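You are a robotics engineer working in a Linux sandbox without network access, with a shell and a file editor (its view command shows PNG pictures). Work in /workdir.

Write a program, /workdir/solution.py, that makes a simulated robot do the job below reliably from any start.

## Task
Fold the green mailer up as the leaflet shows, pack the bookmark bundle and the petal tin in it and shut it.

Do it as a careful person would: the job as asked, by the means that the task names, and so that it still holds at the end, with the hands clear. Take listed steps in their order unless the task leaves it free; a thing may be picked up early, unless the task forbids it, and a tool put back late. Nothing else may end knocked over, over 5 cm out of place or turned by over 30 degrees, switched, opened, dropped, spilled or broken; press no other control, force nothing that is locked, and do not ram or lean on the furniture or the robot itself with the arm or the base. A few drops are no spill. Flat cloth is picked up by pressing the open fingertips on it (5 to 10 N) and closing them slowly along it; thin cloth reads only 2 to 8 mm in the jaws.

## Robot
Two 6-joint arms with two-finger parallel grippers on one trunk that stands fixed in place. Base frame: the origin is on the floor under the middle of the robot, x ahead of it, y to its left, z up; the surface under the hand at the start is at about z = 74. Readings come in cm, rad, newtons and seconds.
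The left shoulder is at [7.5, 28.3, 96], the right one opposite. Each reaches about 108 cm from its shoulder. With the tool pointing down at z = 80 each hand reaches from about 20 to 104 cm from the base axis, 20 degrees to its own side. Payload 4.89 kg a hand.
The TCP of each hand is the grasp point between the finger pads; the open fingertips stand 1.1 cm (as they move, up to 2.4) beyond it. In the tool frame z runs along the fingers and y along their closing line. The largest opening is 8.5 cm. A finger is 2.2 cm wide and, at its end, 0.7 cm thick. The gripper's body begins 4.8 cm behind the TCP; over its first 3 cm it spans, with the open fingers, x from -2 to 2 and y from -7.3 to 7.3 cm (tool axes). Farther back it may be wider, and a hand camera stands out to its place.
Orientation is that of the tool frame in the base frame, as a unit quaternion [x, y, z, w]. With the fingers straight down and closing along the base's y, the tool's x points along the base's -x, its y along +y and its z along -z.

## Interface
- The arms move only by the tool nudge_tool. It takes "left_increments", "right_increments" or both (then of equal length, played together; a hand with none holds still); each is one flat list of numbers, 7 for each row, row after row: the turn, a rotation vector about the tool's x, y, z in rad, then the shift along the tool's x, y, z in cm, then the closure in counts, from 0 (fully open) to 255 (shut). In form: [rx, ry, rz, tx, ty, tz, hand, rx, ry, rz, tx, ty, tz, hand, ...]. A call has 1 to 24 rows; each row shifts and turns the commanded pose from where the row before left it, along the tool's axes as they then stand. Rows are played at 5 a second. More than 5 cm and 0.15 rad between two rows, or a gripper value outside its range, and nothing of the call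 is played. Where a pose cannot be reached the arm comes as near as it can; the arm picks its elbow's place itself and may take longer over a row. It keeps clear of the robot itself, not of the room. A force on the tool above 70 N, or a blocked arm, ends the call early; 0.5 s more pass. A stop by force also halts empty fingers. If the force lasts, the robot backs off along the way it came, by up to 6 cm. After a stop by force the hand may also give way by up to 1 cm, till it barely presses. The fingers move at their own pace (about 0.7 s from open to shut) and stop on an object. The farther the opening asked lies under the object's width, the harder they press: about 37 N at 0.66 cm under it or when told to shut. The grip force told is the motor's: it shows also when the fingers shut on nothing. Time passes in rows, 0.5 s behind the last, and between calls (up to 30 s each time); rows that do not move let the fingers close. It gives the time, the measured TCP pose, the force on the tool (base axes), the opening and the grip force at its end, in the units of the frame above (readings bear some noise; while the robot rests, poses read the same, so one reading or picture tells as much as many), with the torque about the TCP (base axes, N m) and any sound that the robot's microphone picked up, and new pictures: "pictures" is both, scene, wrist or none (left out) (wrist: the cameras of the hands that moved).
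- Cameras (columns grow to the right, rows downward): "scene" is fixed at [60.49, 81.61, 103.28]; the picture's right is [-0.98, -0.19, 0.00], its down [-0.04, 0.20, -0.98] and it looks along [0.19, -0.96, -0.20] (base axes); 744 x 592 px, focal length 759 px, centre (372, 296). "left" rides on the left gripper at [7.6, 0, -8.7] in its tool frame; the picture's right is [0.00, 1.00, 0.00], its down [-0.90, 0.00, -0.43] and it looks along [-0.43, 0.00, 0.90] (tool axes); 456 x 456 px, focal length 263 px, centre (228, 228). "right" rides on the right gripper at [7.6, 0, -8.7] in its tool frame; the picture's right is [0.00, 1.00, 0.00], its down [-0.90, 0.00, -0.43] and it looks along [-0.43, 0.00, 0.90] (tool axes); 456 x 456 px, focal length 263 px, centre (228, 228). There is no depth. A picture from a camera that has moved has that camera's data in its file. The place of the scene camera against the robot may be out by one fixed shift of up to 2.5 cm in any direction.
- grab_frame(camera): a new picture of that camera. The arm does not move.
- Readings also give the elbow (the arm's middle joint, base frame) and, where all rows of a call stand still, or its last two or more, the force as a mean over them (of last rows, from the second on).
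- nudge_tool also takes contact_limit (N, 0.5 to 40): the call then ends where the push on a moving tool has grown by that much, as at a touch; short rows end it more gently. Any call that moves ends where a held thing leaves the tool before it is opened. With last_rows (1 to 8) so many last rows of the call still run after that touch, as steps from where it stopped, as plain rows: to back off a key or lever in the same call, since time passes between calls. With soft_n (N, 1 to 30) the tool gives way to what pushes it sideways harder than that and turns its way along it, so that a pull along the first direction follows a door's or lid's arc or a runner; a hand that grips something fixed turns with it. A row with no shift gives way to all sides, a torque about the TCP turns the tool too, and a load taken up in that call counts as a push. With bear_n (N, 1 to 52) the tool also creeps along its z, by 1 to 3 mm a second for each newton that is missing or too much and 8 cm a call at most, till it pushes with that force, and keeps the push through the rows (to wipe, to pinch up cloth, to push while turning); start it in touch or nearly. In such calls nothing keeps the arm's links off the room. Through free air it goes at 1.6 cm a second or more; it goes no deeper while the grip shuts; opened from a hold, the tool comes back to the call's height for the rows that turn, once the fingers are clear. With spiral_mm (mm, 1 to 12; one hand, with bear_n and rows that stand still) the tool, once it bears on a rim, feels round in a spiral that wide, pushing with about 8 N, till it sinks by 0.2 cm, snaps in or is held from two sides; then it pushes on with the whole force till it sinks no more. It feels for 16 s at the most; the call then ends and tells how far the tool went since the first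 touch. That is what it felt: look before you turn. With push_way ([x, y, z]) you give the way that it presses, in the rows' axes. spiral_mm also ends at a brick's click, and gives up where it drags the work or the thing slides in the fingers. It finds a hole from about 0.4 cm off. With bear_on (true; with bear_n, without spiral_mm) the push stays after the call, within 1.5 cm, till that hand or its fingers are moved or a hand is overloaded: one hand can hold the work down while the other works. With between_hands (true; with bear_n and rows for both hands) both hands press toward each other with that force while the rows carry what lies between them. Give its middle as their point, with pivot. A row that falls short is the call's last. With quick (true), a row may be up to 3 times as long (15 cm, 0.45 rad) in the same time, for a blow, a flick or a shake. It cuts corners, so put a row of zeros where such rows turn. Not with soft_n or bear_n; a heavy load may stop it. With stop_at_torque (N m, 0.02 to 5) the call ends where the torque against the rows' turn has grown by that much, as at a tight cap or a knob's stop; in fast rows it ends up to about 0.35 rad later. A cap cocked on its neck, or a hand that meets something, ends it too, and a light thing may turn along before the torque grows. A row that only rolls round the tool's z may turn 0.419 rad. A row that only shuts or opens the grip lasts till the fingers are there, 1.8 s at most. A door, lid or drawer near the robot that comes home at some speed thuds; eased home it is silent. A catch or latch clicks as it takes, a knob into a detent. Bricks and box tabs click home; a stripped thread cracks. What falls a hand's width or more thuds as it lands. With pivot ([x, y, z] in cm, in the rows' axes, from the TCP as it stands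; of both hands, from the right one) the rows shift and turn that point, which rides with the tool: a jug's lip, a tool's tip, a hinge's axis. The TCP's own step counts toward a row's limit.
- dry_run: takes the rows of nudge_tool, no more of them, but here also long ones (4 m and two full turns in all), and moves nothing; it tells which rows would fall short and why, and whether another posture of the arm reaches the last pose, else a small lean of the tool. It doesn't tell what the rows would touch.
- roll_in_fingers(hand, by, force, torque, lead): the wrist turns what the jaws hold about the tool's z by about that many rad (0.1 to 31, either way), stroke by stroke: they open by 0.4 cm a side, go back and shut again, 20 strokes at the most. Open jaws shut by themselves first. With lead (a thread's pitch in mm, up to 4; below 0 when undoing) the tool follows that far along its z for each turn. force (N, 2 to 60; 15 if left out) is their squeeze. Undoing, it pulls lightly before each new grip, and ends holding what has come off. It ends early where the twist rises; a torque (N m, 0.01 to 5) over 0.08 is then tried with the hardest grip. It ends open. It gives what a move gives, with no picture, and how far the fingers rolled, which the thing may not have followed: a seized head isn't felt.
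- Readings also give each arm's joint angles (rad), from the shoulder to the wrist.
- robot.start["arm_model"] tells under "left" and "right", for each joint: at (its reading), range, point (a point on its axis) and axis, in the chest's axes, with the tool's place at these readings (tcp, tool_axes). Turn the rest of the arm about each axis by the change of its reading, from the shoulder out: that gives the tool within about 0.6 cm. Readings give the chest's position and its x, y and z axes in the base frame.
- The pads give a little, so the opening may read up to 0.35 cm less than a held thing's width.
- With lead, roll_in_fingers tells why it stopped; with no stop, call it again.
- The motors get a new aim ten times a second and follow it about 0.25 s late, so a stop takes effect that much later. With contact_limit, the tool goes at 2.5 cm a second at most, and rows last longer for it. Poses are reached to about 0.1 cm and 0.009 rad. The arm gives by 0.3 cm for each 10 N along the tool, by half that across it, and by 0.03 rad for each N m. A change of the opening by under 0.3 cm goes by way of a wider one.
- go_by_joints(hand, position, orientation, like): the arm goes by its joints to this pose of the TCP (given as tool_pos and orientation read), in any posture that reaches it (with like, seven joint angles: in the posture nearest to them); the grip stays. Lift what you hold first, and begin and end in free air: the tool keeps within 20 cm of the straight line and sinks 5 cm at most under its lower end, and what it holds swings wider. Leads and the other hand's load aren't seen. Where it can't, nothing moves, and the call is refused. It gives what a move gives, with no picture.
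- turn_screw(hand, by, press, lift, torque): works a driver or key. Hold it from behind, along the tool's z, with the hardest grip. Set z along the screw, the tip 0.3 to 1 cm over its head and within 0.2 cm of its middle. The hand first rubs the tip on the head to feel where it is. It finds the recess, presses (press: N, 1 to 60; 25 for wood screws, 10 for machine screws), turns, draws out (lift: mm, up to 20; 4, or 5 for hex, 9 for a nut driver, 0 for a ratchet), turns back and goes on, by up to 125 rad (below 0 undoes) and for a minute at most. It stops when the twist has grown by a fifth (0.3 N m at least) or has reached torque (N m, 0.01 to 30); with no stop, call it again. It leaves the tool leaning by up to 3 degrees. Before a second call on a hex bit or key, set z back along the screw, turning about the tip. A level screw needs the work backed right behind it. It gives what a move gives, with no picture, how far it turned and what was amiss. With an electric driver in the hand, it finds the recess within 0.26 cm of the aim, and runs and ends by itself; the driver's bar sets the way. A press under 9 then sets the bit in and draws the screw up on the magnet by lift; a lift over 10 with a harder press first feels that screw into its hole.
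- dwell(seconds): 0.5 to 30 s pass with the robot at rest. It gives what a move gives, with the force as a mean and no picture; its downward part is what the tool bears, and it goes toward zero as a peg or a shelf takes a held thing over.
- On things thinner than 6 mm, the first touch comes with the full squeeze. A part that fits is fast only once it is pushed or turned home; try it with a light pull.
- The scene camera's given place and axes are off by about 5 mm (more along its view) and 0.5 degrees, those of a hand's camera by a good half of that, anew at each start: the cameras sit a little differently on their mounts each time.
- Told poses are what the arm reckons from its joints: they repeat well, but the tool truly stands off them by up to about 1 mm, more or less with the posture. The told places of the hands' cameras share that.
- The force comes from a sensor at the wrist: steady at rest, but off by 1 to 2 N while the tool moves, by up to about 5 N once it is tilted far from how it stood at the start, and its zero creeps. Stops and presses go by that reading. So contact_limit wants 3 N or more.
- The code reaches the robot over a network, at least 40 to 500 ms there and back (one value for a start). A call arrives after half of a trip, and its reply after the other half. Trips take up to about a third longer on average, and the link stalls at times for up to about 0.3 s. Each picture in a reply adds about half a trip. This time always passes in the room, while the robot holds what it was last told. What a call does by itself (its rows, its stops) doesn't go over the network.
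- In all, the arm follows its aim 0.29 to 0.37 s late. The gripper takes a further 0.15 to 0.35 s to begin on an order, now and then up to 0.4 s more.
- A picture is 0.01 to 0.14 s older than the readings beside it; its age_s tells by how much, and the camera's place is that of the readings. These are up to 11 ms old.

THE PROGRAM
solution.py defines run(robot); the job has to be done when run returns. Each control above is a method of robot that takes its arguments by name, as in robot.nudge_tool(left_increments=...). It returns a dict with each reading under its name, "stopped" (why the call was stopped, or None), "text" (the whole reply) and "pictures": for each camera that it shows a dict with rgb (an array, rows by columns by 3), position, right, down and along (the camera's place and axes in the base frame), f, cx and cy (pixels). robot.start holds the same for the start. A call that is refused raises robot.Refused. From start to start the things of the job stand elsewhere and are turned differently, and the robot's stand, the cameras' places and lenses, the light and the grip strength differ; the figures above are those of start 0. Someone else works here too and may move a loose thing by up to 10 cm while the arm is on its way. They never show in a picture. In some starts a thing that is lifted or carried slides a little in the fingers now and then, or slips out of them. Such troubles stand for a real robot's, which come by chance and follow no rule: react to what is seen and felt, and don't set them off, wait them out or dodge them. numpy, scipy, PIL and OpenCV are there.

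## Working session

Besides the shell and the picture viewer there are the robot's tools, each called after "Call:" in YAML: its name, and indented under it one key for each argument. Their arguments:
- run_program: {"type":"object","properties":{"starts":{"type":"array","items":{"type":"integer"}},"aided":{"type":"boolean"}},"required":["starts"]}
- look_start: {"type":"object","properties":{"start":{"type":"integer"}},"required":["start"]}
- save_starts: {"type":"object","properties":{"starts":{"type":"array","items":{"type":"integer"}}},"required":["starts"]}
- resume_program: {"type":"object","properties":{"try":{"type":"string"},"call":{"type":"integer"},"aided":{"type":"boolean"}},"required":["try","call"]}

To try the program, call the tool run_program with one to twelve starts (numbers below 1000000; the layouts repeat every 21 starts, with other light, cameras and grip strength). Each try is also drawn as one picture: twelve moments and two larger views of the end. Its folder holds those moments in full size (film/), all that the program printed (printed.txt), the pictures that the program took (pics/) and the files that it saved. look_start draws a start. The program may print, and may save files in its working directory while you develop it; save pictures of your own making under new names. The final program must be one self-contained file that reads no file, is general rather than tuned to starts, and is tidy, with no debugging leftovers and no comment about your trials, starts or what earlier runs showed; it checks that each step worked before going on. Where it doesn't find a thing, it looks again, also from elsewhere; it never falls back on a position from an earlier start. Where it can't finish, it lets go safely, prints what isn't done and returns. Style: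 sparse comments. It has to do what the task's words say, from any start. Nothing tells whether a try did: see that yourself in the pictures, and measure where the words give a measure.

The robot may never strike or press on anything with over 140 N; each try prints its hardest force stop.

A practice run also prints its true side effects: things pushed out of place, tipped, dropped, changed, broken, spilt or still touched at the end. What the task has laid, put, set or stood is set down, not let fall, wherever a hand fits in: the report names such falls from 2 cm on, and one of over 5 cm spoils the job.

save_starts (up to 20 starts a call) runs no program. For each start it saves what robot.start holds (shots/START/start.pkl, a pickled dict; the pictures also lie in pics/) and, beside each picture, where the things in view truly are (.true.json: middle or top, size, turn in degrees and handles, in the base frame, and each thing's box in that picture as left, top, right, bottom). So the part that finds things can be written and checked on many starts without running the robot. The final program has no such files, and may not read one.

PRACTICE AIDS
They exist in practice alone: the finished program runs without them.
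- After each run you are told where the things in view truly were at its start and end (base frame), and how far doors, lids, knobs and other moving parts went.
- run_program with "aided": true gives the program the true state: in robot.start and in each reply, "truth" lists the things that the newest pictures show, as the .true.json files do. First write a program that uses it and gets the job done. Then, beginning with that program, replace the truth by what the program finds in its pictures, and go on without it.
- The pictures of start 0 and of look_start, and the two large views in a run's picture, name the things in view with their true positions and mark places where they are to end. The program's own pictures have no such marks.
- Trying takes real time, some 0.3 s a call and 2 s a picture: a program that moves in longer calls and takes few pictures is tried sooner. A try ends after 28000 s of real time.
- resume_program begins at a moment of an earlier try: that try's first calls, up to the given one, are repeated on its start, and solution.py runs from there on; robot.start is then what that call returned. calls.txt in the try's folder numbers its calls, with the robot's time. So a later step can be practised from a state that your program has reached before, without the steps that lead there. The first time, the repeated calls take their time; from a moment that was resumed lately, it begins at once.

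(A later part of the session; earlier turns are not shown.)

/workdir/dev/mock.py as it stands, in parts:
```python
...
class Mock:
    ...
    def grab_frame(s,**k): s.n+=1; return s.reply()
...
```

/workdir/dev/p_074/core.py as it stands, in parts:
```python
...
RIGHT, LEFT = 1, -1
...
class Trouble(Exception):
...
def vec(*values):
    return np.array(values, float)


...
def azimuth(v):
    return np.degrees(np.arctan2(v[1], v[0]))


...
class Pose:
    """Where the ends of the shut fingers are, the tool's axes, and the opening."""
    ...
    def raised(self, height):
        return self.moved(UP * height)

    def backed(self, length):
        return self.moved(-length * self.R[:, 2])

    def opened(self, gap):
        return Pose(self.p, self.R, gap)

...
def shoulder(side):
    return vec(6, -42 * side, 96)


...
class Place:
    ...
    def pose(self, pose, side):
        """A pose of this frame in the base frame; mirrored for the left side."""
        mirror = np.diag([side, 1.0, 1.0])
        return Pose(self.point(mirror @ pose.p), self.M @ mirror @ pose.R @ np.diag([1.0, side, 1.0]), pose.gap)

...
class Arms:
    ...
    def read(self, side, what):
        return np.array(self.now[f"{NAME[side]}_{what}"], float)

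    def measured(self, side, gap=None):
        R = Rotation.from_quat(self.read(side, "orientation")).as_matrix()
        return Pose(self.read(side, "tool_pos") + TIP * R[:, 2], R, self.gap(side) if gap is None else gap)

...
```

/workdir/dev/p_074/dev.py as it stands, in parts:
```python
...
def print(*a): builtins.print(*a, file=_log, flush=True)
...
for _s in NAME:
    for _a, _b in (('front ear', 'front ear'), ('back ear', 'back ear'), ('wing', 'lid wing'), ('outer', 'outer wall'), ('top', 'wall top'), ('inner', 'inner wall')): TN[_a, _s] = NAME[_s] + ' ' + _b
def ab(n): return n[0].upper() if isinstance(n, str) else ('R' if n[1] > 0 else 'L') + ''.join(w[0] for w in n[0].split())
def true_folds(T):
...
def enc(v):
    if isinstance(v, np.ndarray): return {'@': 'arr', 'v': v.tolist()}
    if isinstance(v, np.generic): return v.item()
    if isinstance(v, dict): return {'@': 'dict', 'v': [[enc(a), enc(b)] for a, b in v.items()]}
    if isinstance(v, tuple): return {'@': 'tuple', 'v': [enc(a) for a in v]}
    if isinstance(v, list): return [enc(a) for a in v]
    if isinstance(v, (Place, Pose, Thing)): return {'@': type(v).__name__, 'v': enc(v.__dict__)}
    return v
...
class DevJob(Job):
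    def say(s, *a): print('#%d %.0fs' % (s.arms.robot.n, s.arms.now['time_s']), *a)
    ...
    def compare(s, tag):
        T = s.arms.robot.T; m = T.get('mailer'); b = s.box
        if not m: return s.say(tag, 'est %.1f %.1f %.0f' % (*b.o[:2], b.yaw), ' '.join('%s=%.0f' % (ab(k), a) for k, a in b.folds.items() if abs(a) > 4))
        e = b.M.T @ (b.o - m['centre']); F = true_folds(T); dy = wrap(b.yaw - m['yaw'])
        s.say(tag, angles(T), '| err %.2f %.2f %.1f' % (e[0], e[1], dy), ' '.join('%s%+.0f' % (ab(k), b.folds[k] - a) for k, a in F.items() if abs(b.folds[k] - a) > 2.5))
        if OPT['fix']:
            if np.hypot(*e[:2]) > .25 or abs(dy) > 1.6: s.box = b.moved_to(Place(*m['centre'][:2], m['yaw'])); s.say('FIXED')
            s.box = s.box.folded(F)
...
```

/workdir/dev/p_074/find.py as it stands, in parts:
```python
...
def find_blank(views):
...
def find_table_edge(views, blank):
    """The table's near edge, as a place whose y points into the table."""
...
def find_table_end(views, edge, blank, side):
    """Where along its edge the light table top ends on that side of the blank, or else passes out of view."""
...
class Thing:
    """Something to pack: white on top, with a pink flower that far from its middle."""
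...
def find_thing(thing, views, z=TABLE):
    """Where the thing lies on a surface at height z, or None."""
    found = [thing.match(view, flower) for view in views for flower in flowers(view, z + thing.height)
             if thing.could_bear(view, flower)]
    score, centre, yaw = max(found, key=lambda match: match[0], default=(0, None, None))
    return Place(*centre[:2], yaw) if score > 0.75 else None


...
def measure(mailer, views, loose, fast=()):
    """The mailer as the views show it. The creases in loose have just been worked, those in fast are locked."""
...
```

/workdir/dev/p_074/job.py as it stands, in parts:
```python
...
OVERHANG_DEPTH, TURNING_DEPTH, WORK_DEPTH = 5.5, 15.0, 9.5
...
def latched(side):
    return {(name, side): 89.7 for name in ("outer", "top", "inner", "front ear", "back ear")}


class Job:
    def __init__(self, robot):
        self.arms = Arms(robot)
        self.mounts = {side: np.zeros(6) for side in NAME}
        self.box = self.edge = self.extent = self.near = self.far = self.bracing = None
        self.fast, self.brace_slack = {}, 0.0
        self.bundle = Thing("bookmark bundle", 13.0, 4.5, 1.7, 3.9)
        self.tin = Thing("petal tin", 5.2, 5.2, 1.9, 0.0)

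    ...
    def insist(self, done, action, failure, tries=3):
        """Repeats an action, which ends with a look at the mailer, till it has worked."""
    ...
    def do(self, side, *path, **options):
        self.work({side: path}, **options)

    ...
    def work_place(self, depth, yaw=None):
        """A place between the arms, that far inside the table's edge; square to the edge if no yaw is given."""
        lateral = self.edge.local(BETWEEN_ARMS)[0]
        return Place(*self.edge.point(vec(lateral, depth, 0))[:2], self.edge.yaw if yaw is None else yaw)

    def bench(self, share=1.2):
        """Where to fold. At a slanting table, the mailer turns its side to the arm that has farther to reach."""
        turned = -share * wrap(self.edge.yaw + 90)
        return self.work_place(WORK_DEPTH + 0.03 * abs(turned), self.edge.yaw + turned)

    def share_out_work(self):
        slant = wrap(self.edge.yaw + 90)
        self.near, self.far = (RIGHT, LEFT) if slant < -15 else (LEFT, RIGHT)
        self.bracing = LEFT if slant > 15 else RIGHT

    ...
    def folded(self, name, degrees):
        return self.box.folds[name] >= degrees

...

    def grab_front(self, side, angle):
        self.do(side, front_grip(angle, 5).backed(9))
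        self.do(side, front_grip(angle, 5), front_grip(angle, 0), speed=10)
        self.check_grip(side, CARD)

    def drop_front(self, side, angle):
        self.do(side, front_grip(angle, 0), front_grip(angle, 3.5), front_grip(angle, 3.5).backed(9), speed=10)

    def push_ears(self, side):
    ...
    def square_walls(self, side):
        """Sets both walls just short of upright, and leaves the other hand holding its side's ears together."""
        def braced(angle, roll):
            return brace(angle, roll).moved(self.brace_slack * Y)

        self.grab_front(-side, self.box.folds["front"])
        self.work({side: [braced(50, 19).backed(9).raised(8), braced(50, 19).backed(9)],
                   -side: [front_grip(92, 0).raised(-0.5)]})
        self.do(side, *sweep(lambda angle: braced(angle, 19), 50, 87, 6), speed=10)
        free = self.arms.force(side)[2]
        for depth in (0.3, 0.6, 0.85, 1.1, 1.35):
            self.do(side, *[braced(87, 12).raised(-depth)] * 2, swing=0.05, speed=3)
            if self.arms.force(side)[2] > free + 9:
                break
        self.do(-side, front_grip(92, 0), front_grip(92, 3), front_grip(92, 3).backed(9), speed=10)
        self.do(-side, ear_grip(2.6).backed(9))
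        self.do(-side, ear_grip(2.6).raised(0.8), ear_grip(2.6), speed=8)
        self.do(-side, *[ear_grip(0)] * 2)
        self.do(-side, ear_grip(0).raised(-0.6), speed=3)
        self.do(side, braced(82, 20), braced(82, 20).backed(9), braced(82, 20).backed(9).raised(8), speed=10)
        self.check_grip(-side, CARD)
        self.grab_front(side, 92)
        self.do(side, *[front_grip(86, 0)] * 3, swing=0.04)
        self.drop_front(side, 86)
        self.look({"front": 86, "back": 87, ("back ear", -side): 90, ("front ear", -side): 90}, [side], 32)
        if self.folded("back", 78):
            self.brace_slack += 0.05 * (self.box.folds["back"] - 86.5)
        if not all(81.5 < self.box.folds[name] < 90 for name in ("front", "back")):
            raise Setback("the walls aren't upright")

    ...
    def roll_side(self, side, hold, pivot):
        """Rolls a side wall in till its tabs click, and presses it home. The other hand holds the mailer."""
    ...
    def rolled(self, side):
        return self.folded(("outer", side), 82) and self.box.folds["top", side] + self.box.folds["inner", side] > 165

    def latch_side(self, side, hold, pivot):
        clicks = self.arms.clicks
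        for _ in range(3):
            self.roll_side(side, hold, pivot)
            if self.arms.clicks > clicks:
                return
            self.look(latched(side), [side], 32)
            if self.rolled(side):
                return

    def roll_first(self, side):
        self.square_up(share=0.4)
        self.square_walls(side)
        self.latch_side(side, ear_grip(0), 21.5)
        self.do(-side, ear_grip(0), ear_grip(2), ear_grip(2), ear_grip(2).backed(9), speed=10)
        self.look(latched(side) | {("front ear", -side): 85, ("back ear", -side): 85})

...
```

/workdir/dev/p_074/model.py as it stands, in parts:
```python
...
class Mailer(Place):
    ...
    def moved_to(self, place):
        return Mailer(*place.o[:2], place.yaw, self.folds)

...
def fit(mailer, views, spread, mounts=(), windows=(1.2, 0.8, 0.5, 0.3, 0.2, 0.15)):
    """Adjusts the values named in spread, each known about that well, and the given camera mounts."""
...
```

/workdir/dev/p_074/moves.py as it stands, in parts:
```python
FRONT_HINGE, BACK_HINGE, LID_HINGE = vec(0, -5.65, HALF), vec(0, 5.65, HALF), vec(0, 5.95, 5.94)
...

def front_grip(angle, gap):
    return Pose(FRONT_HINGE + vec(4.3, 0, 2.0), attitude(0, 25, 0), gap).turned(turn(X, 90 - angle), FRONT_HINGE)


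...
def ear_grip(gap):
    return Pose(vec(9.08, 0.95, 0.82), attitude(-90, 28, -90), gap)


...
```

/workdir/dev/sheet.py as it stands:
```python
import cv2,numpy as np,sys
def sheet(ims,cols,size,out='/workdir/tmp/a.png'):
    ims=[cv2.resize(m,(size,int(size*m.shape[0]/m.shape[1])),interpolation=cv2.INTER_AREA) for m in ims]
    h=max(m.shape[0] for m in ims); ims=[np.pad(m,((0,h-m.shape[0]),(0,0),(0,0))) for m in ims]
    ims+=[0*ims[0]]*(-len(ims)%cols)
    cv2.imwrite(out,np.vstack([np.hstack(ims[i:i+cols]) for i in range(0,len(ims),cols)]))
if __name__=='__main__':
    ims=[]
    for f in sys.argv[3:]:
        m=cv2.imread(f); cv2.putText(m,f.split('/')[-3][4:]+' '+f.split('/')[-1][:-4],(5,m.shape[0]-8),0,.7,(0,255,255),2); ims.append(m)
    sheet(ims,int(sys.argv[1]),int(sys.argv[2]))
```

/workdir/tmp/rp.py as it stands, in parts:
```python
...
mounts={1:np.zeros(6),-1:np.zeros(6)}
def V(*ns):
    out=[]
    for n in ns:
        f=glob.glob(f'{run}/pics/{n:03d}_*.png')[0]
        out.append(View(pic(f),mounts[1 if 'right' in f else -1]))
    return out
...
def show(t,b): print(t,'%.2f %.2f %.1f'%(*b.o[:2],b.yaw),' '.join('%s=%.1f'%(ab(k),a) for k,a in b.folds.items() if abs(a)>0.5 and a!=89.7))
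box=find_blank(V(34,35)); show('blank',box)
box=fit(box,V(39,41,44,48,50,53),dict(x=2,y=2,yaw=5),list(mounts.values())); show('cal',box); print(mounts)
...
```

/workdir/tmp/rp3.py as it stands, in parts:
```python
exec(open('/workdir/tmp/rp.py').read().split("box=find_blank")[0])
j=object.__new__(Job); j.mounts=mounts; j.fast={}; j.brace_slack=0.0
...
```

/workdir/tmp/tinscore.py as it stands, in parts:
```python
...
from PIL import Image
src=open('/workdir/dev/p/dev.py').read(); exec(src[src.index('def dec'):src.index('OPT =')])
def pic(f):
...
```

View /workdir/tmp/a.png

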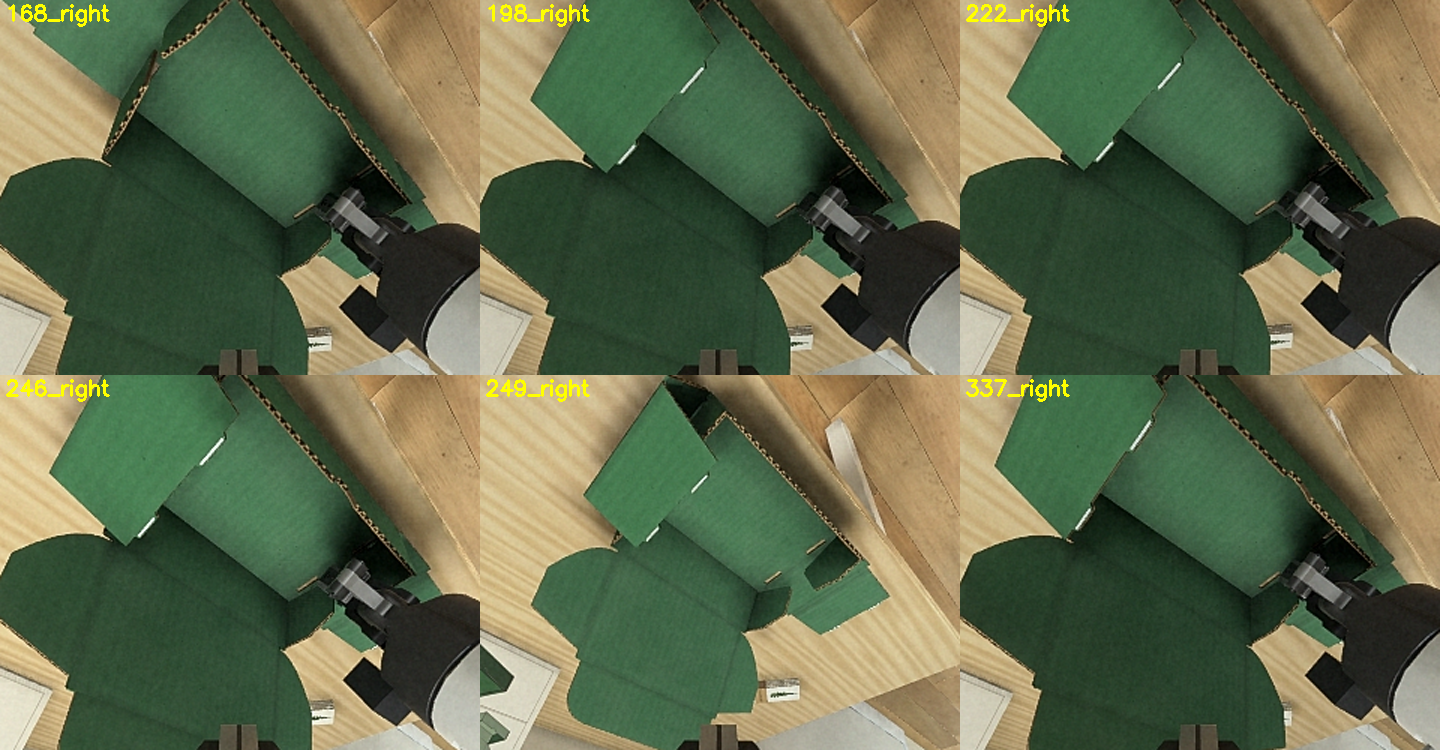

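```bash
cd /workdir; cat > tmp/rp4.py <<'E'
exec(open('/workdir/tmp/rp.py').read().split("box=find_blank")[0])
j=object.__new__(Job); j.mounts=mounts; j.fast={}; j.brace_slack=0.0
j.bundle = Thing("bookmark bundle", 13.0, 4.5, 1.7, 3.9); j.tin = Thing("petal tin", 5.2, 5.2, 1.9, 0.0)
vs=V(2,3); b=find_blank(vs); j.edge=find_table_edge(vs,b); j.extent=[find_table_end(vs,j.edge,b,s) for s in (LEFT,RIGHT)]; j.share_out_work()
j.bundle.place=find_thing(j.bundle,V(19)); j.tin.place=find_thing(j.tin,vs)
box=find_blank(V(32,34)); show('blank',box)
box=fit(box,V(38,40,43,47,49,52),dict(x=2,y=2,yaw=5),list(mounts.values())); show('cal',box); print(mounts)
fast={}
def look(ns,exp):
    global box
    box=box.folded(exp); box=measure(box,V(*ns),exp,fast); show(str(ns),box)
look((67,68),{'front':72})
overhang = azimuth(shoulder(j.far) - j.bench().o) + 23 * j.far
box=box.moved_to(j.work_place(WORK_DEPTH - 0.5, overhang - 90))
look((79,80),{'front':70})
look((95,97),{"back": 64, "front": 58})
box=box.moved_to(j.bench())
look((107,108),{'front':55})
look((125,126),{("back ear", -1): 85, ("front ear", -1): 85, "front": 73, "back": 58})
look((141,142),{("back ear", 1): 85, ("front ear", 1): 85, "front": 73, "back": 58})
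j.box=box
src=open('/workdir/dev/p/dev.py').read(); exec(src[src.index('def enc'):src.index('def dec')])
json.dump(dict(n=111,step=6,state=enc(j.__dict__)),open(run+'/ck_6.json','w'))
look((168,),{"front": 86, "back": 87, ("back ear", -1): 90, ("front ear", -1): 90})
j.box=box
json.dump(dict(n=133,step=6,state=enc(j.__dict__)),open(run+'/ck_66.json','w'))
look((198,),latched(1))
E
python3 tmp/rp4.py runs/074_start260
cat > tmp/x.py <<'E'
def _rs(s):
    s.arms.aim[-1] = s.box.pose(ear_grip(0).raised(-0.6), -1); s.arms.aim[-1].p[:2] = s.arms.measured(-1).p[:2]
    r = s.arms.robot; r.T = {}; r.grab_frame(camera='right'); r.grab_frame(camera='scene'); s.compare('start')
    s.say({ab(k): round(a) for k, a in true_folds(r.T).items()})
    s.roll_side(1, ear_grip(0), 21.5); s.look(latched(1), [1], 32); raise Trouble('x')
DevJob.roll_sides = _rs
E
cd dev; EXTRA=tmp/x.py ./mk "snap=('roll_side','seat_tabs','lift_flap')" 074_start260 66
```

```text
blank 64.64 5.92 -90.3 
cal 64.87 6.12 -90.0 
{1: array([ 0.  , -0.  ,  0.01, -0.02, -0.04,  0.15]), -1: array([-0.  ,  0.  , -0.01,  0.02, -0.21, -0.21])}
(67, 68) 64.92 6.17 -89.8 F=74.8 B=-0.7 L=1.0 Rw=-0.6 Lfe=-1.3
(79, 80) 68.11 6.49 -209.6 F=71.5 B=-1.2 L=1.5 T=0.7 Rfe=-1.1 Rbe=-1.4 Lfe=-1.9
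(95, 97) 68.17 6.47 -209.8 F=56.6 B=66.2 L=0.9 T=1.1 Rbe=-1.7 Ro=-0.9 Lfe=-1.7 Lbe=-1.2 Lo=-0.6 Lt=0.5
(107, 108) 68.70 6.70 -90.0 F=58.3 B=62.6 L=-0.6 T=0.8 Rfe=-1.2 Rbe=-1.8 Lfe=-1.8 Lbe=-1.6 Lo=-0.5
(125, 126) 68.73 6.68 -89.3 F=74.3 B=59.4 L=-0.8 T=0.7 Rfe=-1.0 Rbe=-1.3 Rw=1.0 Lfe=87.2 Lbe=84.4 Lt=0.6 Li=0.6
(141, 142) 68.59 6.76 -89.3 F=74.6 B=58.5 L=-1.0 T=0.6 Rfe=87.0 Rbe=86.8 Rw=0.9 Lfe=87.4 Lbe=84.5 Lt=0.5
(168,) 68.52 6.80 -89.1 F=87.3 B=82.7 L=-1.4 T=0.6 Rfe=85.3 Rbe=86.5 Rw=1.4 Lfe=90.0 Lbe=89.2 Lo=-0.9 Lt=0.6 Li=0.5
(198,) 68.59 6.85 -88.4 F=87.2 B=82.2 Rfe=90.6 Rbe=37.3 Rw=2.9 Ro=52.1 Rt=89.7 Ri=11.6 Lfe=90.5 Lbe=89.1 Lw=0.8 Lo=-0.9 Lt=1.4 Li=1.2
resume 074_start260 133
```

Call:
resume_program:
  try: "074_start260"
  call: 133
  aided: true

```text
start 260: the program ran to its end; ended at 468 s after 53 calls; force stops 0; side effects: gift mailer is still touched; gift mailer left front ear is still touched; gift mailer left back ear is still touched; gift mailer left side is still touched; picture: runs/075_start260/film.png
truly, at the start (base frame, cm): green mailer middle [73.6, -9.5, 74.1], turned -124.0 degrees; bookmark bundle middle [81.2, 25.7, 74.8], turned -36.0 degrees; green mailer inside top [73.9, -9.7, 74.3], turned -124.0 degrees; petal tin middle [67.9, -37.8, 74.9], turned 56.0 degrees; green mailer right inner wall middle [63.2, -25.1, 74.1], turned to 0.0 degrees (shut 90.0, open 0.0); green mailer right wall top middle [65.0, -22.4, 74.1], turned to 0.0 degrees (shut 90.0, open 0.0); green mailer right outer wall middle [66.8, -19.7, 74.1], turned to -0.0 degrees (shut 90.0, open 0.0); green mailer right front ear middle [60.2, -14.4, 74.1], turned to -0.0 degrees (shut 90.0, open 0.0); green mailer right back ear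 middle [74.2, -23.7, 74.1], turned to 0.0 degrees (shut 90.0, open 0.0); green mailer front wall middle [66.5, -4.8, 74.1], turned to 0.0 degrees (shut 90.0, open 0.0); green mailer right lid wing middle [82.1, -27.5, 74.1], turned to 0.0 degrees (shut 90.0, open 0.0); green mailer left front ear middle [72.9, 4.7, 74.1], turned to -0.0 degrees (shut 90.0, open 0.0); green mailer back wall middle [80.7, -14.2, 74.1], turned to -0.0 degrees (shut 90.0, open 0.0); green mailer lid middle [87.7, -18.9, 74.1], turned to -0.0 degrees (shut 90.0, open 0.0); green mailer left outer wall middle [80.3, 0.7, 74.1], turned to -0.0 degrees (shut 90.0, open 0.0); green mailer left wall top middle [82.1, 3.4, 74.1], turned to 0.0 degrees (shut 90.0, open 0.0)
truly, at the end (base frame, cm): green mailer middle [68.6, 6.8, 74.2], turned -89.0 degrees; bookmark bundle middle [88.1, 33.6, 74.8], turned -35.0 degrees; green mailer inside top [69.0, 6.8, 74.3], turned -89.0 degrees; petal tin middle [67.9, -37.8, 74.9], turned 56.0 degrees; green mailer left front ear middle [65.2, 15.8, 77.0], turned to 88.8 degrees (shut 90.0, open 0.0); green mailer left back ear middle [72.0, 15.9, 77.2], turned to 88.8 degrees (shut 90.0, open 0.0); green mailer left outer wall middle [68.4, 19.1, 74.2], turned to 0.1 degrees (shut 90.0, open 0.0); green mailer left wall top middle [68.4, 22.3, 74.2], turned to 0.7 degrees (shut 90.0, open 0.0); green mailer left inner wall middle [68.3, 25.5, 74.2], turned to 0.4 degrees (shut 90.0, open 0.0); green mailer front wall middle [62.8, 6.7, 77.0], turned to 87.4 degrees (shut 90.0, open 0.0); green mailer back wall middle [74.6, 6.9, 77.0], turned to 81.8 degrees (shut 90.0, open 0.0); green mailer left lid wing middle [75.7, 17.3, 85.4], turned to 0.1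 degrees (shut 90.0, open 0.0); green mailer lid middle [75.8, 6.9, 85.3], turned to 0.2 degrees (shut 90.0, open 0.0); green mailer tuck flap middle [76.9, 7.0, 93.3], turned to 0.6 degrees (shut 90.0, open 0.0); green mailer right lid wing middle [76.0, -3.4, 85.4], turned to 0.0 degrees (shut 90.0, open 0.0); green mailer right front ear middle [65.4, -2.5, 77.0], turned to 84.6 degrees (shut 90.0, open 0.0)
truly, parts that move: green mailer right inner wall turns from 90 (shut) to 0 (open) degrees: 0 at the start, 0 to 120.3 on the way, 70.8 at the end; green mailer right wall top turns from 90 (shut) to 0 (open) degrees: 0 at the start, 0 to 64.9 on the way, 36.6 at the end; green mailer right outer wall turns from 90 (shut) to 0 (open) degrees: -0 at the start, -0 to 90.4 on the way, 51 at the end; green mailer right front ear turns from 90 (shut) to 0 (open) degrees: -0 at the start, -2.7 to 161.5 on the way, 84.6 at the end; green mailer right back ear turns from 90 (shut) to 0 (open) degrees: 0 at the start, -2.3 to 163.3 on the way, 85.3 at the end; green mailer front wall turns from 90 (shut) to 0 (open) degrees: 0 at the start, 0 to 135.8 on the way, 87.4 at the end; green mailer right lid wing turns from 90 (shut) to 0 (open) degrees: 0 at the start, 0 to 0 on the way, 0 at the end; green mailer left front ear turns from 90 (shut) to 0 (open) degrees: -0 at the start, -2.7 to 165.1 on the way, 88.8 at the end
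```

```bash
cd /workdir; dev/logs 075 . 190 | head -32
```

```text
== 075_start260
#135 388s start M 68.4 6.8 -89 F=88 B=82 Rfe=84 | err 0.00 0.12 -0.1 
#135 388s {'F': 88, 'B': 82, 'L': 0, 'T': 1, 'Rfe': 84, 'Rw': 0, 'Lfe': 89, 'Lbe': 89, 'Lw': 0, 'Lo': 0, 'Lt': 0, 'Li': 0}
#137 392s lift_flap 4 r* F[1 2 1] l F[2 -3 16] g0.32 M 68.4 6.8 -89 F=88 B=82 Rfe=84 Rbe=85
#139 395s lift_flap 5 r* F[2 1 0] l* F[1 -1 -1] g0.32 M 68.5 7.0 1.8 -89 t5 | F=87 B=82
#141 396s lift_flap 6 r* F[2 1 0] l F[1 0 -1] g0.32 M 68.5 7.0 1.8 -89 t5 | F=87 B=82 Rfe=84
#143 398s lift_flap 7 r F[2 1 0] l* F[-3 -3 11] g0.28 M 68.6 7.0 -89 F=87 B=82 Rfe=84 Ro=9 Rt=5 Ri=4
#145 403s lift_flap 8 r* F[2 2 1] l F[0 -1 12] g0.28 M 68.6 6.9 -89 F=88 Ro=85 Rt=6 Ri=6 B=82
#148 411s roll_side 8 r* F[-3 2 3] g0.92 l F[-1 0 10] g0.28 M 68.6 6.9 -89 F=88 B=82 Rt=65 Ri=115
#150 413s seat_tabs 4 r* F[-4 -1 4] g0.92 l F[0 0 10] g0.28 M 68.6 6.9 -89 F=88 B=82 Rt=65 Ri=115
#152 415s seat_tabs 6 r* F[-4 2 2] g0.92 l F[1 -1 10] g0.28 M 68.6 6.9 -89 F=88 B=82 Rt=64 Ri=115
#154 417s seat_tabs 7 r* F[-2 -1 16] g0.92 l F[1 0 9] g0.28 M 68.6 6.9 -89 F=88 B=82 Rt=65 Ri=115
#156 420s seat_tabs 8 r* F[-1 1 0] g2.00 l F[1 -1 13] g0.28 M 68.6 6.9 -89 F=88 B=82 Rt=60 Ri=114
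#158 425s roll_side 8 r* F[-2 0 3] g0.92 l F[0 0 11] g0.28 M 68.6 6.9 -89 F=88 B=82 Rt=60 Ri=120
#160 432s seat_tabs 4 r* F[-3 0 2] g0.92 l F[-1 0 10] g0.28 M 68.6 6.9 -89 F=88 B=82 Rt=61 Ri=119
#162 434s seat_tabs 6 r* F[-5 1 1] g0.92 l F[0 0 11] g0.28 M 68.6 6.9 -89 F=88 B=82 Rt=61 Ri=119
#164 436s seat_tabs 7 r* F[-2 -2 20] g0.92 l F[1 0 10] g0.32 M 68.6 6.9 -89 F=88 B=82 Rt=62 Ri=118
#166 439s seat_tabs 8 r* F[-1 0 1] g1.96 l F[0 -1 12] g0.28 M 68.6 6.9 -89 F=88 B=82 Rt=60 Ri=116
#168 444s roll_side 8 r* F[-1 2 5] g0.96 l F[0 0 10] g0.28 M 68.6 6.9 -89 F=88 B=82 Rt=59 Ri=120
#170 446s seat_tabs 4 r* F[-3 1 4] g0.92 l F[0 -2 11] g0.28 M 68.6 6.9 -89 F=88 B=82 Rt=61 Ri=119
#172 449s seat_tabs 6 r* F[-1 2 0] g0.92 l F[-1 -1 11] g0.28 M 68.6 6.9 -89 F=88 B=82 Rt=61 Ri=119
#174 452s seat_tabs 7 r* F[-1 0 16] g0.92 l F[0 0 12] g0.28 M 68.6 6.9 -89 F=88 B=82 Rt=62 Ri=118
#176 454s seat_tabs 8 r* F[-1 0 1] g2.00 l F[0 0 11] g0.28 M 68.6 6.9 -89 F=88 B=82 Rt=58 Ri=116
#178 456s roll_side 12 r* F[0 1 0] g1.96 l F[3 -2 12] g0.28 M 68.6 6.8 -89 F=87 Rfe=85 Rbe=85 Ro=52 Rt=37 Ri=71 B=83
#180 458s roll_side 13 r* F[0 1 2] l F[3 -1 9] g0.32 M 68.6 6.8 -89 F=87 B=82 Rfe=85 Rbe=85 Ro=52 Rt=37 Ri=73
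#182 461s roll_side 13 r* F[-3 -5 33] l F[3 1 10] g0.32 M 68.6 6.8 -89 F=88 B=82 Rfe=85 Ro=53 Rt=37 Ri=82
#184 464s roll_side 14 r* F[0 1 0] l F[3 -2 11] g0.32 M 68.6 6.8 -89 F=88 B=82 Rfe=85 Rbe=85 Rt=37 Ri=71
#186 467s _rs M 68.6 6.8 -89 F=87 B=82 Rfe=85 | err -0.01 0.10 -0.0 Rfe+5
#186 467s TROUBLE Trouble('x') _rs:1613 < run:1603
```

```bash
cd /workdir; python3 - <<'E'
import glob,re
rows=[]
for f in sorted(glob.glob('runs/0[4-7]*/log.txt')):
    if int(f[5:8])<47: continue
    L=open(f).read().split('\n')
    for i,l in enumerate(L):
        if 'look square_walls' in l:
            n=int(l[1:].split()[0]); t=l.split('| err')[0]
            g=lambda k:(re.findall(r'\b%s=(-?\d+)'%k,t) or ['?'])[0]
            nxt=next((m for m in L[i+1:] if 'click' in m or 'SETBACK' in m or 'look' in m or 'TROUB' in m),'')
            k=re.findall(r'#(\d+)',nxt)
            res='click+%d'%(int(k[0])-n) if 'click' in nxt else 'SB' if 'SETBACK' in nxt else 'NO'
            eb=(re.findall(r' B([+-]\d+)',l.split('| err')[-1]) or [''])[0]
            rows.append((g('B'),g('F'),res+eb))
from collections import defaultdict
d=defaultdict(list)
for b,f,r in rows: d[b].append(f+':'+r.replace('click',''))
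for b in sorted(d): print(b,' '.join(sorted(d[b])))
E
```

```text
80 88:SB
81 87:SB
84 87:+10 87:+10 88:+10
85 87:+10 87:+10 87:+10 87:+11 87:+12 88:+10
86 87:+10 87:+10 87:+11 87:+11 88:+12 89:+10
87 87:+10 87:+11 87:+12 87:+12 87:+14 88:+10
88 86:+11 86:+12 86:+15 87:+10 87:+10 87:+10 87:+10 87:+10 87:+10 87:+10 87:+10 87:+10 87:+11 87:+11 87:+11 87:+8 88:+10 88:+10 89:+10
89 86:+10 87:+10 87:+11 87:+8 87:+8 88:+10
90 88:+10 88:+10 88:+11
91 86:NO 87:+10 87:SB 87:SB 87:SB 88:SB 88:SB
92 86:SB 87:SB 87:SB 88:SB
```

```bash
cd /workdir; cat >> tmp/rp4.py <<'E'
sq={"front": 86, "back": 87, ("back ear", -1): 90, ("front ear", -1): 90}
look((222,),latched(1)); look((246,),latched(1))
look((249,250),latched(1)|{("front ear", -1): 85, ("back ear", -1): 85})
j.box=box; j.brace_slack=0.05*(82.7-86.5)
json.dump(dict(n=208,step=6,state=enc(j.__dict__)),open(run+'/ck_67.json','w'))
for n in (271,293,315):
    look((n,),sq); look((n,n+1),{})
look((337,),sq); look((363,),latched(1)); look((390,),latched(1))
E
python3 tmp/rp4.py runs/074_start260 | tail -12 | cut -c1-170; python3 dev/sheet.py 4 380 runs/074_start260/pics/{271_right,272_left,293_right,363_right}.png
```

```text
(222,) 68.60 6.85 -88.3 F=87.0 B=82.3 L=-0.8 Rfe=90.1 Rbe=37.3 Rw=3.0 Ro=52.1 Rt=89.6 Ri=12.2 Lfe=91.1 Lbe=88.8 Lw=0.8 Lo=-1.0 Lt=1.5 Li=1.3
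(246,) 68.62 6.87 -88.4 F=86.9 B=82.4 L=-1.1 Rfe=90.1 Rbe=36.5 Rw=2.4 Ro=51.5 Rt=89.2 Ri=12.9 Lfe=92.0 Lbe=88.5 Lw=1.0 Lo=-1.3 Lt=1.4 Li=1.3
(249, 250) 68.54 6.89 -88.2 F=75.0 B=66.2 L=-0.7 Rfe=88.2 Rbe=91.3 Rw=0.7 Ro=51.6 Rt=89.7 Ri=9.8 Lfe=87.7 Lbe=84.7 Lt=0.8
(271,) 68.36 6.70 -88.0 F=75.0 B=66.6 L=-1.1 Rfe=87.5 Rbe=91.0 Rw=0.6 Ro=52.9 Rt=89.4 Ri=9.6 Lfe=86.0 Lbe=81.7 Lw=0.5 Lt=0.9
(271, 272) 68.39 6.69 -88.0 F=74.5 B=66.7 L=-1.1 Rfe=87.6 Rbe=90.6 Rw=0.9 Ro=53.1 Rt=89.6 Ri=9.8 Lfe=87.3 Lbe=84.5 Lt=1.1
(293,) 68.26 6.51 -87.1 F=75.4 B=65.8 L=-0.7 Rfe=87.3 Rbe=90.4 Rw=0.7 Ro=52.4 Rt=89.4 Ri=9.7 Lfe=85.3 Lbe=87.4 Lw=0.9 Lt=0.8
(293, 294) 68.27 6.49 -87.1 F=75.0 B=66.0 L=-0.6 T=0.9 Rfe=87.6 Rbe=85.3 Rw=0.9 Ro=52.6 Rt=89.7 Ri=10.1 Lfe=87.9 Lbe=86.2 Lw=0.7 Lt=1.0
(315,) 68.17 6.35 -86.0 F=75.5 B=65.7 T=0.7 Rfe=87.2 Rbe=85.5 Rw=0.9 Ro=53.1 Rt=89.5 Ri=9.9 Lfe=87.4 Lbe=84.7 Lw=1.1 Lt=0.8 Li=-0.6
(315, 316) 68.19 6.35 -86.0 F=75.2 B=65.8 T=0.7 Rfe=87.0 Rbe=85.6 Rw=0.9 Ro=53.1 Rt=89.1 Ri=9.6 Lfe=88.0 Lbe=84.8 Lw=1.0 Lt=0.8 Li=-0.6
(337,) 68.16 6.36 -85.5 F=87.4 B=85.5 L=-0.8 T=0.7 Rfe=87.1 Rbe=85.6 Rw=1.5 Ro=52.7 Rt=88.4 Ri=9.2 Lfe=85.5 Lbe=89.8 Lw=0.7 Lo=-0.6 Lt=1.2
(363,) 68.52 6.35 -85.5 F=87.3 B=86.4 L=-1.9 T=0.6 Rfe=88.6 Rbe=4.5 Rw=2.3 Ro=51.4 Rt=89.7 Lfe=85.4 Lbe=90.3 Lw=0.7 Lo=-1.5 Lt=1.9 Li=0.6
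(390,) 68.51 6.13 -85.4 F=87.2 B=86.3 L=-1.6 T=0.8 Rfe=87.4 Rbe=2.3 Rw=1.6 Ro=51.0 Rt=89.7 Lfe=85.2 Lbe=90.9 Lw=0.7 Lo=-1.8 Lt=2.0 Li=0.6
```

View /workdir/tmp/a.png

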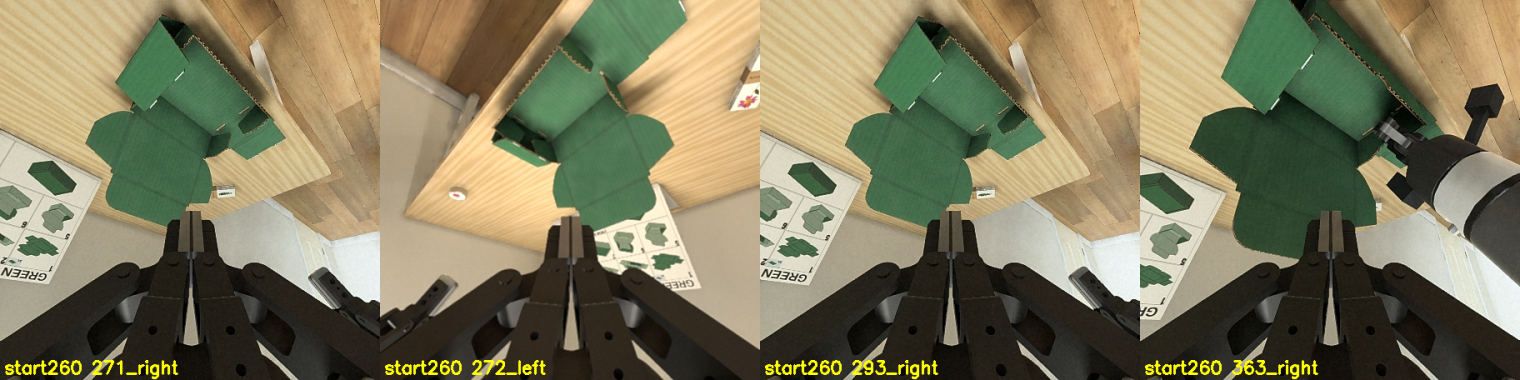

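```bash
cd /workdir; python3 - <<'E'
s=open('dev/p/job.py').read()
def rep(a,b):
    global s
    assert s.count(a)==1,a; s=s.replace(a,b)
rep('''    def grab_front(self, side, angle):
        self.do(side, front_grip(angle, 5).backed(9))
        self.do(side, front_grip(angle, 5), front_grip(angle, 0), speed=10)
''','''    def grab_front(self, side, angle, **where):
        free = front_grip(angle, 5, **where)
        self.do(side, free.backed(9))
        self.do(side, free, free.opened(0), speed=10)
''')
rep('''    def drop_front(self, side, angle):
        self.do(side, front_grip(angle, 0), front_grip(angle, 3.5), front_grip(angle, 3.5).backed(9), speed=10)
''','''    def drop_front(self, side, angle, **where):
        free = front_grip(angle, 3.5, **where)
        self.do(side, free.opened(0), free, free.backed(9), speed=10)
''')
rep('''        self.grab_front(side, 92)
        self.do(side, *[front_grip(86, 0)] * 3, swing=0.04)
        self.drop_front(side, 86)
''','''        clear_of_flap = {"x": 1.8} if self.folded(("outer", side), 25) else {}
        self.grab_front(side, 92, **clear_of_flap)
        self.do(side, *[front_grip(86, 0, **clear_of_flap)] * 3, swing=0.04)
        self.drop_front(side, 86, **clear_of_flap)
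''')
rep('''        if not all(81.5 < self.box.folds[name] < 90 for name in ("front", "back")):''',
'''        if not all(83.8 < self.box.folds[name] < 90 for name in ("front", "back")):''')
a=s.index('    def latch_side'); b=s.index('    def roll_first')
s=s[:a]+s[b:]
s=s.replace('self.latch_side(','self.roll_side(')
open('dev/p/job.py','w').write(s)
m=open('dev/p/moves.py').read()
m=m.replace('''def front_grip(angle, gap):
    return Pose(FRONT_HINGE + vec(4.3, 0, 2.0),''','''def front_grip(angle, gap, x=4.3):
    return Pose(FRONT_HINGE + vec(x, 0, 2.0),''')
open('dev/p/moves.py','w').write(m)
r=open('tmp/rp4.py').read()
r=r[:r.index('sq={')]+"j.box=box; j.brace_slack=0.05*(82.7-86.5)\njson.dump(dict(n=160,step=6,state=enc(j.__dict__)),open(run+'/ck_68.json','w'))\n"
open('tmp/rp4.py','w').write(r)
E
python3 tmp/rp4.py runs/074_start260 >/dev/null
cat > tmp/x.py <<'E'
def _rs(s):
    s.do(-1, ear_grip(0), ear_grip(2), ear_grip(2), ear_grip(2).backed(9), speed=10)
    s.look(latched(1) | {("front ear", -1): 85, ("back ear", -1): 85})
    s.insist(lambda: s.rolled(1), lambda: s.roll_first(1), 'no', 2); raise Trouble('x')
DevJob.roll_sides = _rs
E
cd dev; EXTRA=tmp/x.py ./mk "snap=('roll_side','seat_tabs','square_walls')" 074_start260 68
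```

```text
resume 074_start260 160
```

Call:
resume_program:
  try: "074_start260"
  call: 160
  aided: true

```text
start 260: the program ran to its end; ended at 614 s after 84 calls; force stops 0; side effects: none; picture: runs/076_start260/film.png
truly, at the start (base frame, cm): green mailer middle [73.6, -9.5, 74.1], turned -124.0 degrees; bookmark bundle middle [81.2, 25.7, 74.8], turned -36.0 degrees; green mailer inside top [73.9, -9.7, 74.3], turned -124.0 degrees; petal tin middle [67.9, -37.8, 74.9], turned 56.0 degrees; green mailer right inner wall middle [63.2, -25.1, 74.1], turned to 0.0 degrees (shut 90.0, open 0.0); green mailer right wall top middle [65.0, -22.4, 74.1], turned to 0.0 degrees (shut 90.0, open 0.0); green mailer right outer wall middle [66.8, -19.7, 74.1], turned to -0.0 degrees (shut 90.0, open 0.0); green mailer right front ear middle [60.2, -14.4, 74.1], turned to -0.0 degrees (shut 90.0, open 0.0); green mailer right back ear middle [74.2, -23.7, 74.1], turned to 0.0 degrees (shut 90.0, open 0.0); green mailer front wall middle [66.5, -4.8, 74.1], turned to 0.0 degrees (shut 90.0, open 0.0); green mailer right lid wing middle [82.1, -27.5, 74.1], turned to 0.0 degrees (shut 90.0, open 0.0); green mailer left front ear middle [72.9, 4.7, 74.1], turned to -0.0 degrees (shut 90.0, open 0.0); green mailer back wall middle [80.7, -14.2, 74.1], turned to -0.0 degrees (shut 90.0, open 0.0); green mailer lid middle [87.7, -18.9, 74.1], turned to -0.0 degrees (shut 90.0, open 0.0); green mailer left outer wall middle [80.3, 0.7, 74.1], turned to -0.0 degrees (shut 90.0, open 0.0); green mailer left wall top middle [82.1, 3.4, 74.1], turned to 0.0 degrees (shut 90.0, open 0.0)
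truly, at the end (base frame, cm): green mailer middle [68.5, 6.9, 74.1], turned -88.0 degrees; bookmark bundle middle [88.1, 33.6, 74.8], turned -35.0 degrees; green mailer inside top [68.9, 6.9, 74.3], turned -88.0 degrees; petal tin middle [67.9, -37.8, 74.9], turned 56.0 degrees; green mailer right inner wall middle [68.8, -3.4, 80.3], turned to 76.3 degrees (shut 90.0, open 0.0); green mailer tuck flap middle [81.8, 7.3, 91.9], turned to 0.5 degrees (shut 90.0, open 0.0); green mailer left lid wing middle [78.4, 17.5, 84.6], turned to 0.1 degrees (shut 90.0, open 0.0); green mailer right lid wing middle [79.0, -3.1, 84.6], turned to 0.0 degrees (shut 90.0, open 0.0); green mailer right wall top middle [68.9, -6.1, 79.0], turned to 32.1 degrees (shut 90.0, open 0.0); green mailer left front ear middle [64.2, 15.9, 77.5], turned to 86.4 degrees (shut 90.0, open 0.0); green mailer right front ear middle [64.8, -2.4, 77.5], turned to 84.4 degrees (shut 90.0, open 0.0); green mailer lid middle [78.7, 7.2, 84.5], turned to 0.2 degrees (shut 90.0, open 0.0); green mailer left back ear middle [72.7, 16.3, 77.7], turned to 84.6 degrees (shut 90.0, open 0.0); green mailer right outer wall middle [68.8, -4.2, 76.4], turned to 51.6 degrees (shut 90.0, open 0.0); green mailer front wall middle [62.1, 6.7, 76.9], turned to 74.3 degrees (shut 90.0, open 0.0); green mailer right back ear middle [73.2, -2.2, 77.7], turned to 85.3 degrees (shut 90.0, open 0.0)
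truly, parts that move: green mailer right inner wall turns from 90 (shut) to 0 (open) degrees: 0 at the start, 0 to 128.7 on the way, 76.3 at the end; green mailer right wall top turns from 90 (shut) to 0 (open) degrees: 0 at the start, 0 to 64.8 on the way, 32.1 at the end; green mailer right outer wall turns from 90 (shut) to 0 (open) degrees: -0 at the start, -0 to 90.6 on the way, 51.6 at the end; green mailer right front ear turns from 90 (shut) to 0 (open) degrees: -0 at the start, -0 to 90 on the way, 84.4 at the end; green mailer right back ear turns from 90 (shut) to 0 (open) degrees: 0 at the start, 0 to 93 on the way, 85.3 at the end; green mailer front wall turns from 90 (shut) to 0 (open) degrees: 0 at the start, 0 to 92.4 on the way, 74.3 at the end; green mailer right lid wing turns from 90 (shut) to 0 (open) degrees: 0 at the start, 0 to 0 on the way, 0 at the end; green mailer left front ear turns from 90 (shut) to 0 (open) degrees: -0 at the start, -0 to 89.7 on the way, 86.4 at the end
```

```bash
cd /workdir; dev/logs 076 . 170 | head -44
```

```text
== 076_start260
#164 465s _rs M 68.5 6.9 -88 F=74 Rfe=84 Rbe=85 Ro=51 Rt=36 Ri=71 Lfe=86 Lbe=85 B=67 | err 0.05 0.01 -0.4 Rbe+7 Rt+54 Ri-61
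#167 481s square_walls 5 r F[0 1 0] l* F[0 -1 0] g4.96 M 68.5 6.9 -88 F=74 B=66 Rfe=84 Ro=51 Ri=71 Lfe=86 Lbe=85
#169 485s square_walls 5 r F[0 1 0] l* F[0 0 1] g0.28 M 68.2 6.9 -88 F=76 B=66 Rfe=84 Rbe=85 Ro=51 Ri=71 Lfe=86 Lbe=84
#172 494s square_walls 6 r* F[2 2 2] g8.52 l* F[2 -2 13] g0.28 M 68.4 6.9 -89 F=92 B=64 Rbe=85 Ro=51 Rt=36 Ri=71 Lfe=86 Lbe=84
#174 497s square_walls 8 r* F[3 7 4] g8.52 l F[0 -4 13] g0.32 M 68.3 6.8 -89 F=92 B=84 Rbe=86 Ro=52 Rt=40 Ri=80 Lfe=86 Lbe=84
#176 500s square_walls 11 r* F[-2 11 31] g8.52 l F[-1 -2 12] g0.32 M 68.3 6.8 -90 F=92 B=85 Ro=55 Rt=32 Lfe=86 Lbe=84
#178 503s square_walls 14 r F[-1 9 30] g8.52 l* F[0 -1 -1] g3.00 M 68.2 6.8 -90 F=86 B=86 Rfe=86 Ro=54 Rt=32 Lfe=86 Lbe=84
#180 507s square_walls 15 r F[-1 8 29] g8.56 l* F[0 -1 -1] g2.60 M 68.2 6.8 -89 B=86 Ro=54 Rt=31 Lfe=86 Lbe=84
#182 510s square_walls 16 r F[0 9 28] g8.52 l* F[0 -5 12] g2.60 M 68.1 6.8 -90 B=86 Ro=54 Rt=31 Lfe=86 Lbe=84
#184 513s square_walls 17 r F[-1 9 28] g8.52 l* F[4 -2 13] g0.32 M 68.1 6.7 -90 B=86 Rbe=93 Ro=54 Rt=31
#186 514s square_walls 18 r F[-1 10 28] g8.52 l* F[3 -5 25] g0.32 M 68.1 6.7 -90 B=87 Ro=54 Rt=31
#188 519s square_walls 19 r* F[2 2 1] g8.52 l F[3 -6 26] g0.32 M 68.2 6.8 -89 F=87 B=87 Rt=34 Ri=71
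#191 528s square_walls 22 r* F[1 1 0] g5.00 l F[3 -5 26] g0.32 M 68.3 6.8 -89 F=87 B=87 Rfe=84 Rt=34 Ri=71
#193 532s square_walls 22 r* F[1 1 0] g0.32 l F[1 -3 26] g0.28 M 68.6 6.9 -88 F=90 B=87 Rfe=87 Rbe=85 Ro=51 Ri=71
#195 534s square_walls 23 r* F[-2 2 1] g0.32 l F[2 -2 25] g0.32 M 68.4 6.8 -89 F=87 B=87 Rfe=84 Rbe=85 Ro=51 Ri=71
#197 538s square_walls 24 r* F[0 1 1] g3.48 l F[2 -1 26] g0.32 M 68.4 6.8 -89 F=87 B=87 Rfe=84 Ro=51 Rt=34 Ri=71
#199 541s square_walls M 68.4 6.8 -89 F=87 B=87 Rbe=85 | err 0.01 0.11 0.5 Rbe+7 Lfe+3
#201 547s roll_side 6 r* F[1 2 1] g6.12 l F[3 -3 25] g0.32 M 68.4 6.8 -89 F=87 B=87 Rfe=84 Ro=51 Rt=34 Ri=71
#203 552s roll_side 8 r* F[-25 2 20] g4.72 l F[8 0 23] g0.32 M 68.5 6.6 -88 F=87 Ro=85 Ri=129 B=89
 #204 NOTE stopped in row 3 (right hand): the held thing left the tool
#206 556s seat_tabs 4 r* F[5 1 -1] g0.92 l F[-2 -1 15] g0.32 M 68.5 6.7 0.2 -88 t1 | F=87 Rt=58 Ri=122 B=86
#208 560s seat_tabs 6 r* F[-1 1 0] g0.92 l F[-2 -1 14] g0.32 M 68.5 6.7 0.2 -88 t1 | F=87 Rt=60 Ri=120 B=86
#210 562s seat_tabs 7 r* F[10 -1 16] g0.92 l F[-1 -2 14] g0.32 M 68.5 6.7 -88 F=87 Rt=60 Ri=119 B=88
#212 565s seat_tabs 8 r* F[-2 1 1] g1.96 l F[-1 -2 13] g0.32 M 68.5 6.7 -88 F=87 Rt=52 Ri=119 B=87
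#214 571s roll_side 8 r* F[5 2 7] g1.12 l F[-4 -1 14] g0.32 M 68.6 6.8 -88 F=87 Rt=55 Ri=122 B=87
#216 573s seat_tabs 4 r* F[7 2 6] g0.92 l F[-4 -1 15] g0.32 M 68.6 6.8 -88 F=87 Rt=59 Ri=120 B=87
#218 576s seat_tabs 6 r* F[0 0 0] g0.92 l F[-3 -1 14] g0.32 M 68.6 6.8 -88 F=87 Rt=60 Ri=120 B=87
#220 578s seat_tabs 7 r* F[10 -6 34] g0.92 l F[-3 0 12] g0.32 M 68.6 6.8 -88 F=87 Rt=61 Ri=119 B=88
#222 581s seat_tabs 8 r* F[-1 1 0] g2.04 l F[-3 -1 13] g0.28 M 68.6 6.8 -88 F=87 B=87 Rt=54 Ri=117
#224 587s roll_side 8 r* F[5 0 6] g1.08 l F[-4 0 14] g0.28 M 68.6 6.8 -88 F=87 Rt=57 Ri=121 B=87
#226 589s seat_tabs 4 r* F[5 1 5] g0.92 l F[-4 0 13] g0.28 M 68.6 6.8 -88 F=87 Rt=59 Ri=120 B=87
#228 592s seat_tabs 6 r* F[0 0 1] g0.92 l F[-3 -1 13] g0.28 M 68.6 6.8 -88 F=87 Rt=60 Ri=120 B=87
#230 595s seat_tabs 7 r* F[7 0 16] g0.96 l F[-3 0 14] g0.28 M 68.6 6.8 -88 F=87 B=87 Rt=61 Ri=119
#232 597s seat_tabs 8 r* F[-1 0 0] g1.96 l F[-2 -1 12] g0.28 M 68.6 6.8 -88 F=87 B=87 Rt=52 Ri=120
#234 599s roll_side 12 r* F[0 0 1] g1.96 l F[1 -1 15] g0.28 M 68.6 6.7 -88 F=87 Rfe=84 Rbe=85 Ro=52 Rt=32 Ri=76 B=87
#236 601s roll_side 13 r* F[0 1 1] l F[1 -1 13] g0.28 M 68.6 6.7 -88 F=87 Rfe=84 Rbe=85 Ro=52 Rt=32 Ri=77 B=87
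#238 604s roll_side 13 r* F[3 -4 25] l F[2 -1 13] g0.32 M 68.6 6.7 -88 F=87 Rfe=86 Rbe=86 Ro=52 Rt=32 B=87
#240 607s roll_side 14 r* F[0 0 0] l F[1 -2 15] g0.28 M 68.6 6.7 -88 F=87 B=87 Rfe=84 Rt=32 Ri=76
#244 613s roll_first M 68.5 6.9 -88 F=74 Rfe=84 Rbe=85 Ro=52 Rt=32 Ri=76 Lfe=86 Lbe=85 B=66 | err 0.03 0.04 -0.2 Rfe+5 Rbe+9 Ro+48 Rt+58 Ri+13
#244 613s TROUBLE Trouble('x') _rs:1605 < run:1596
```

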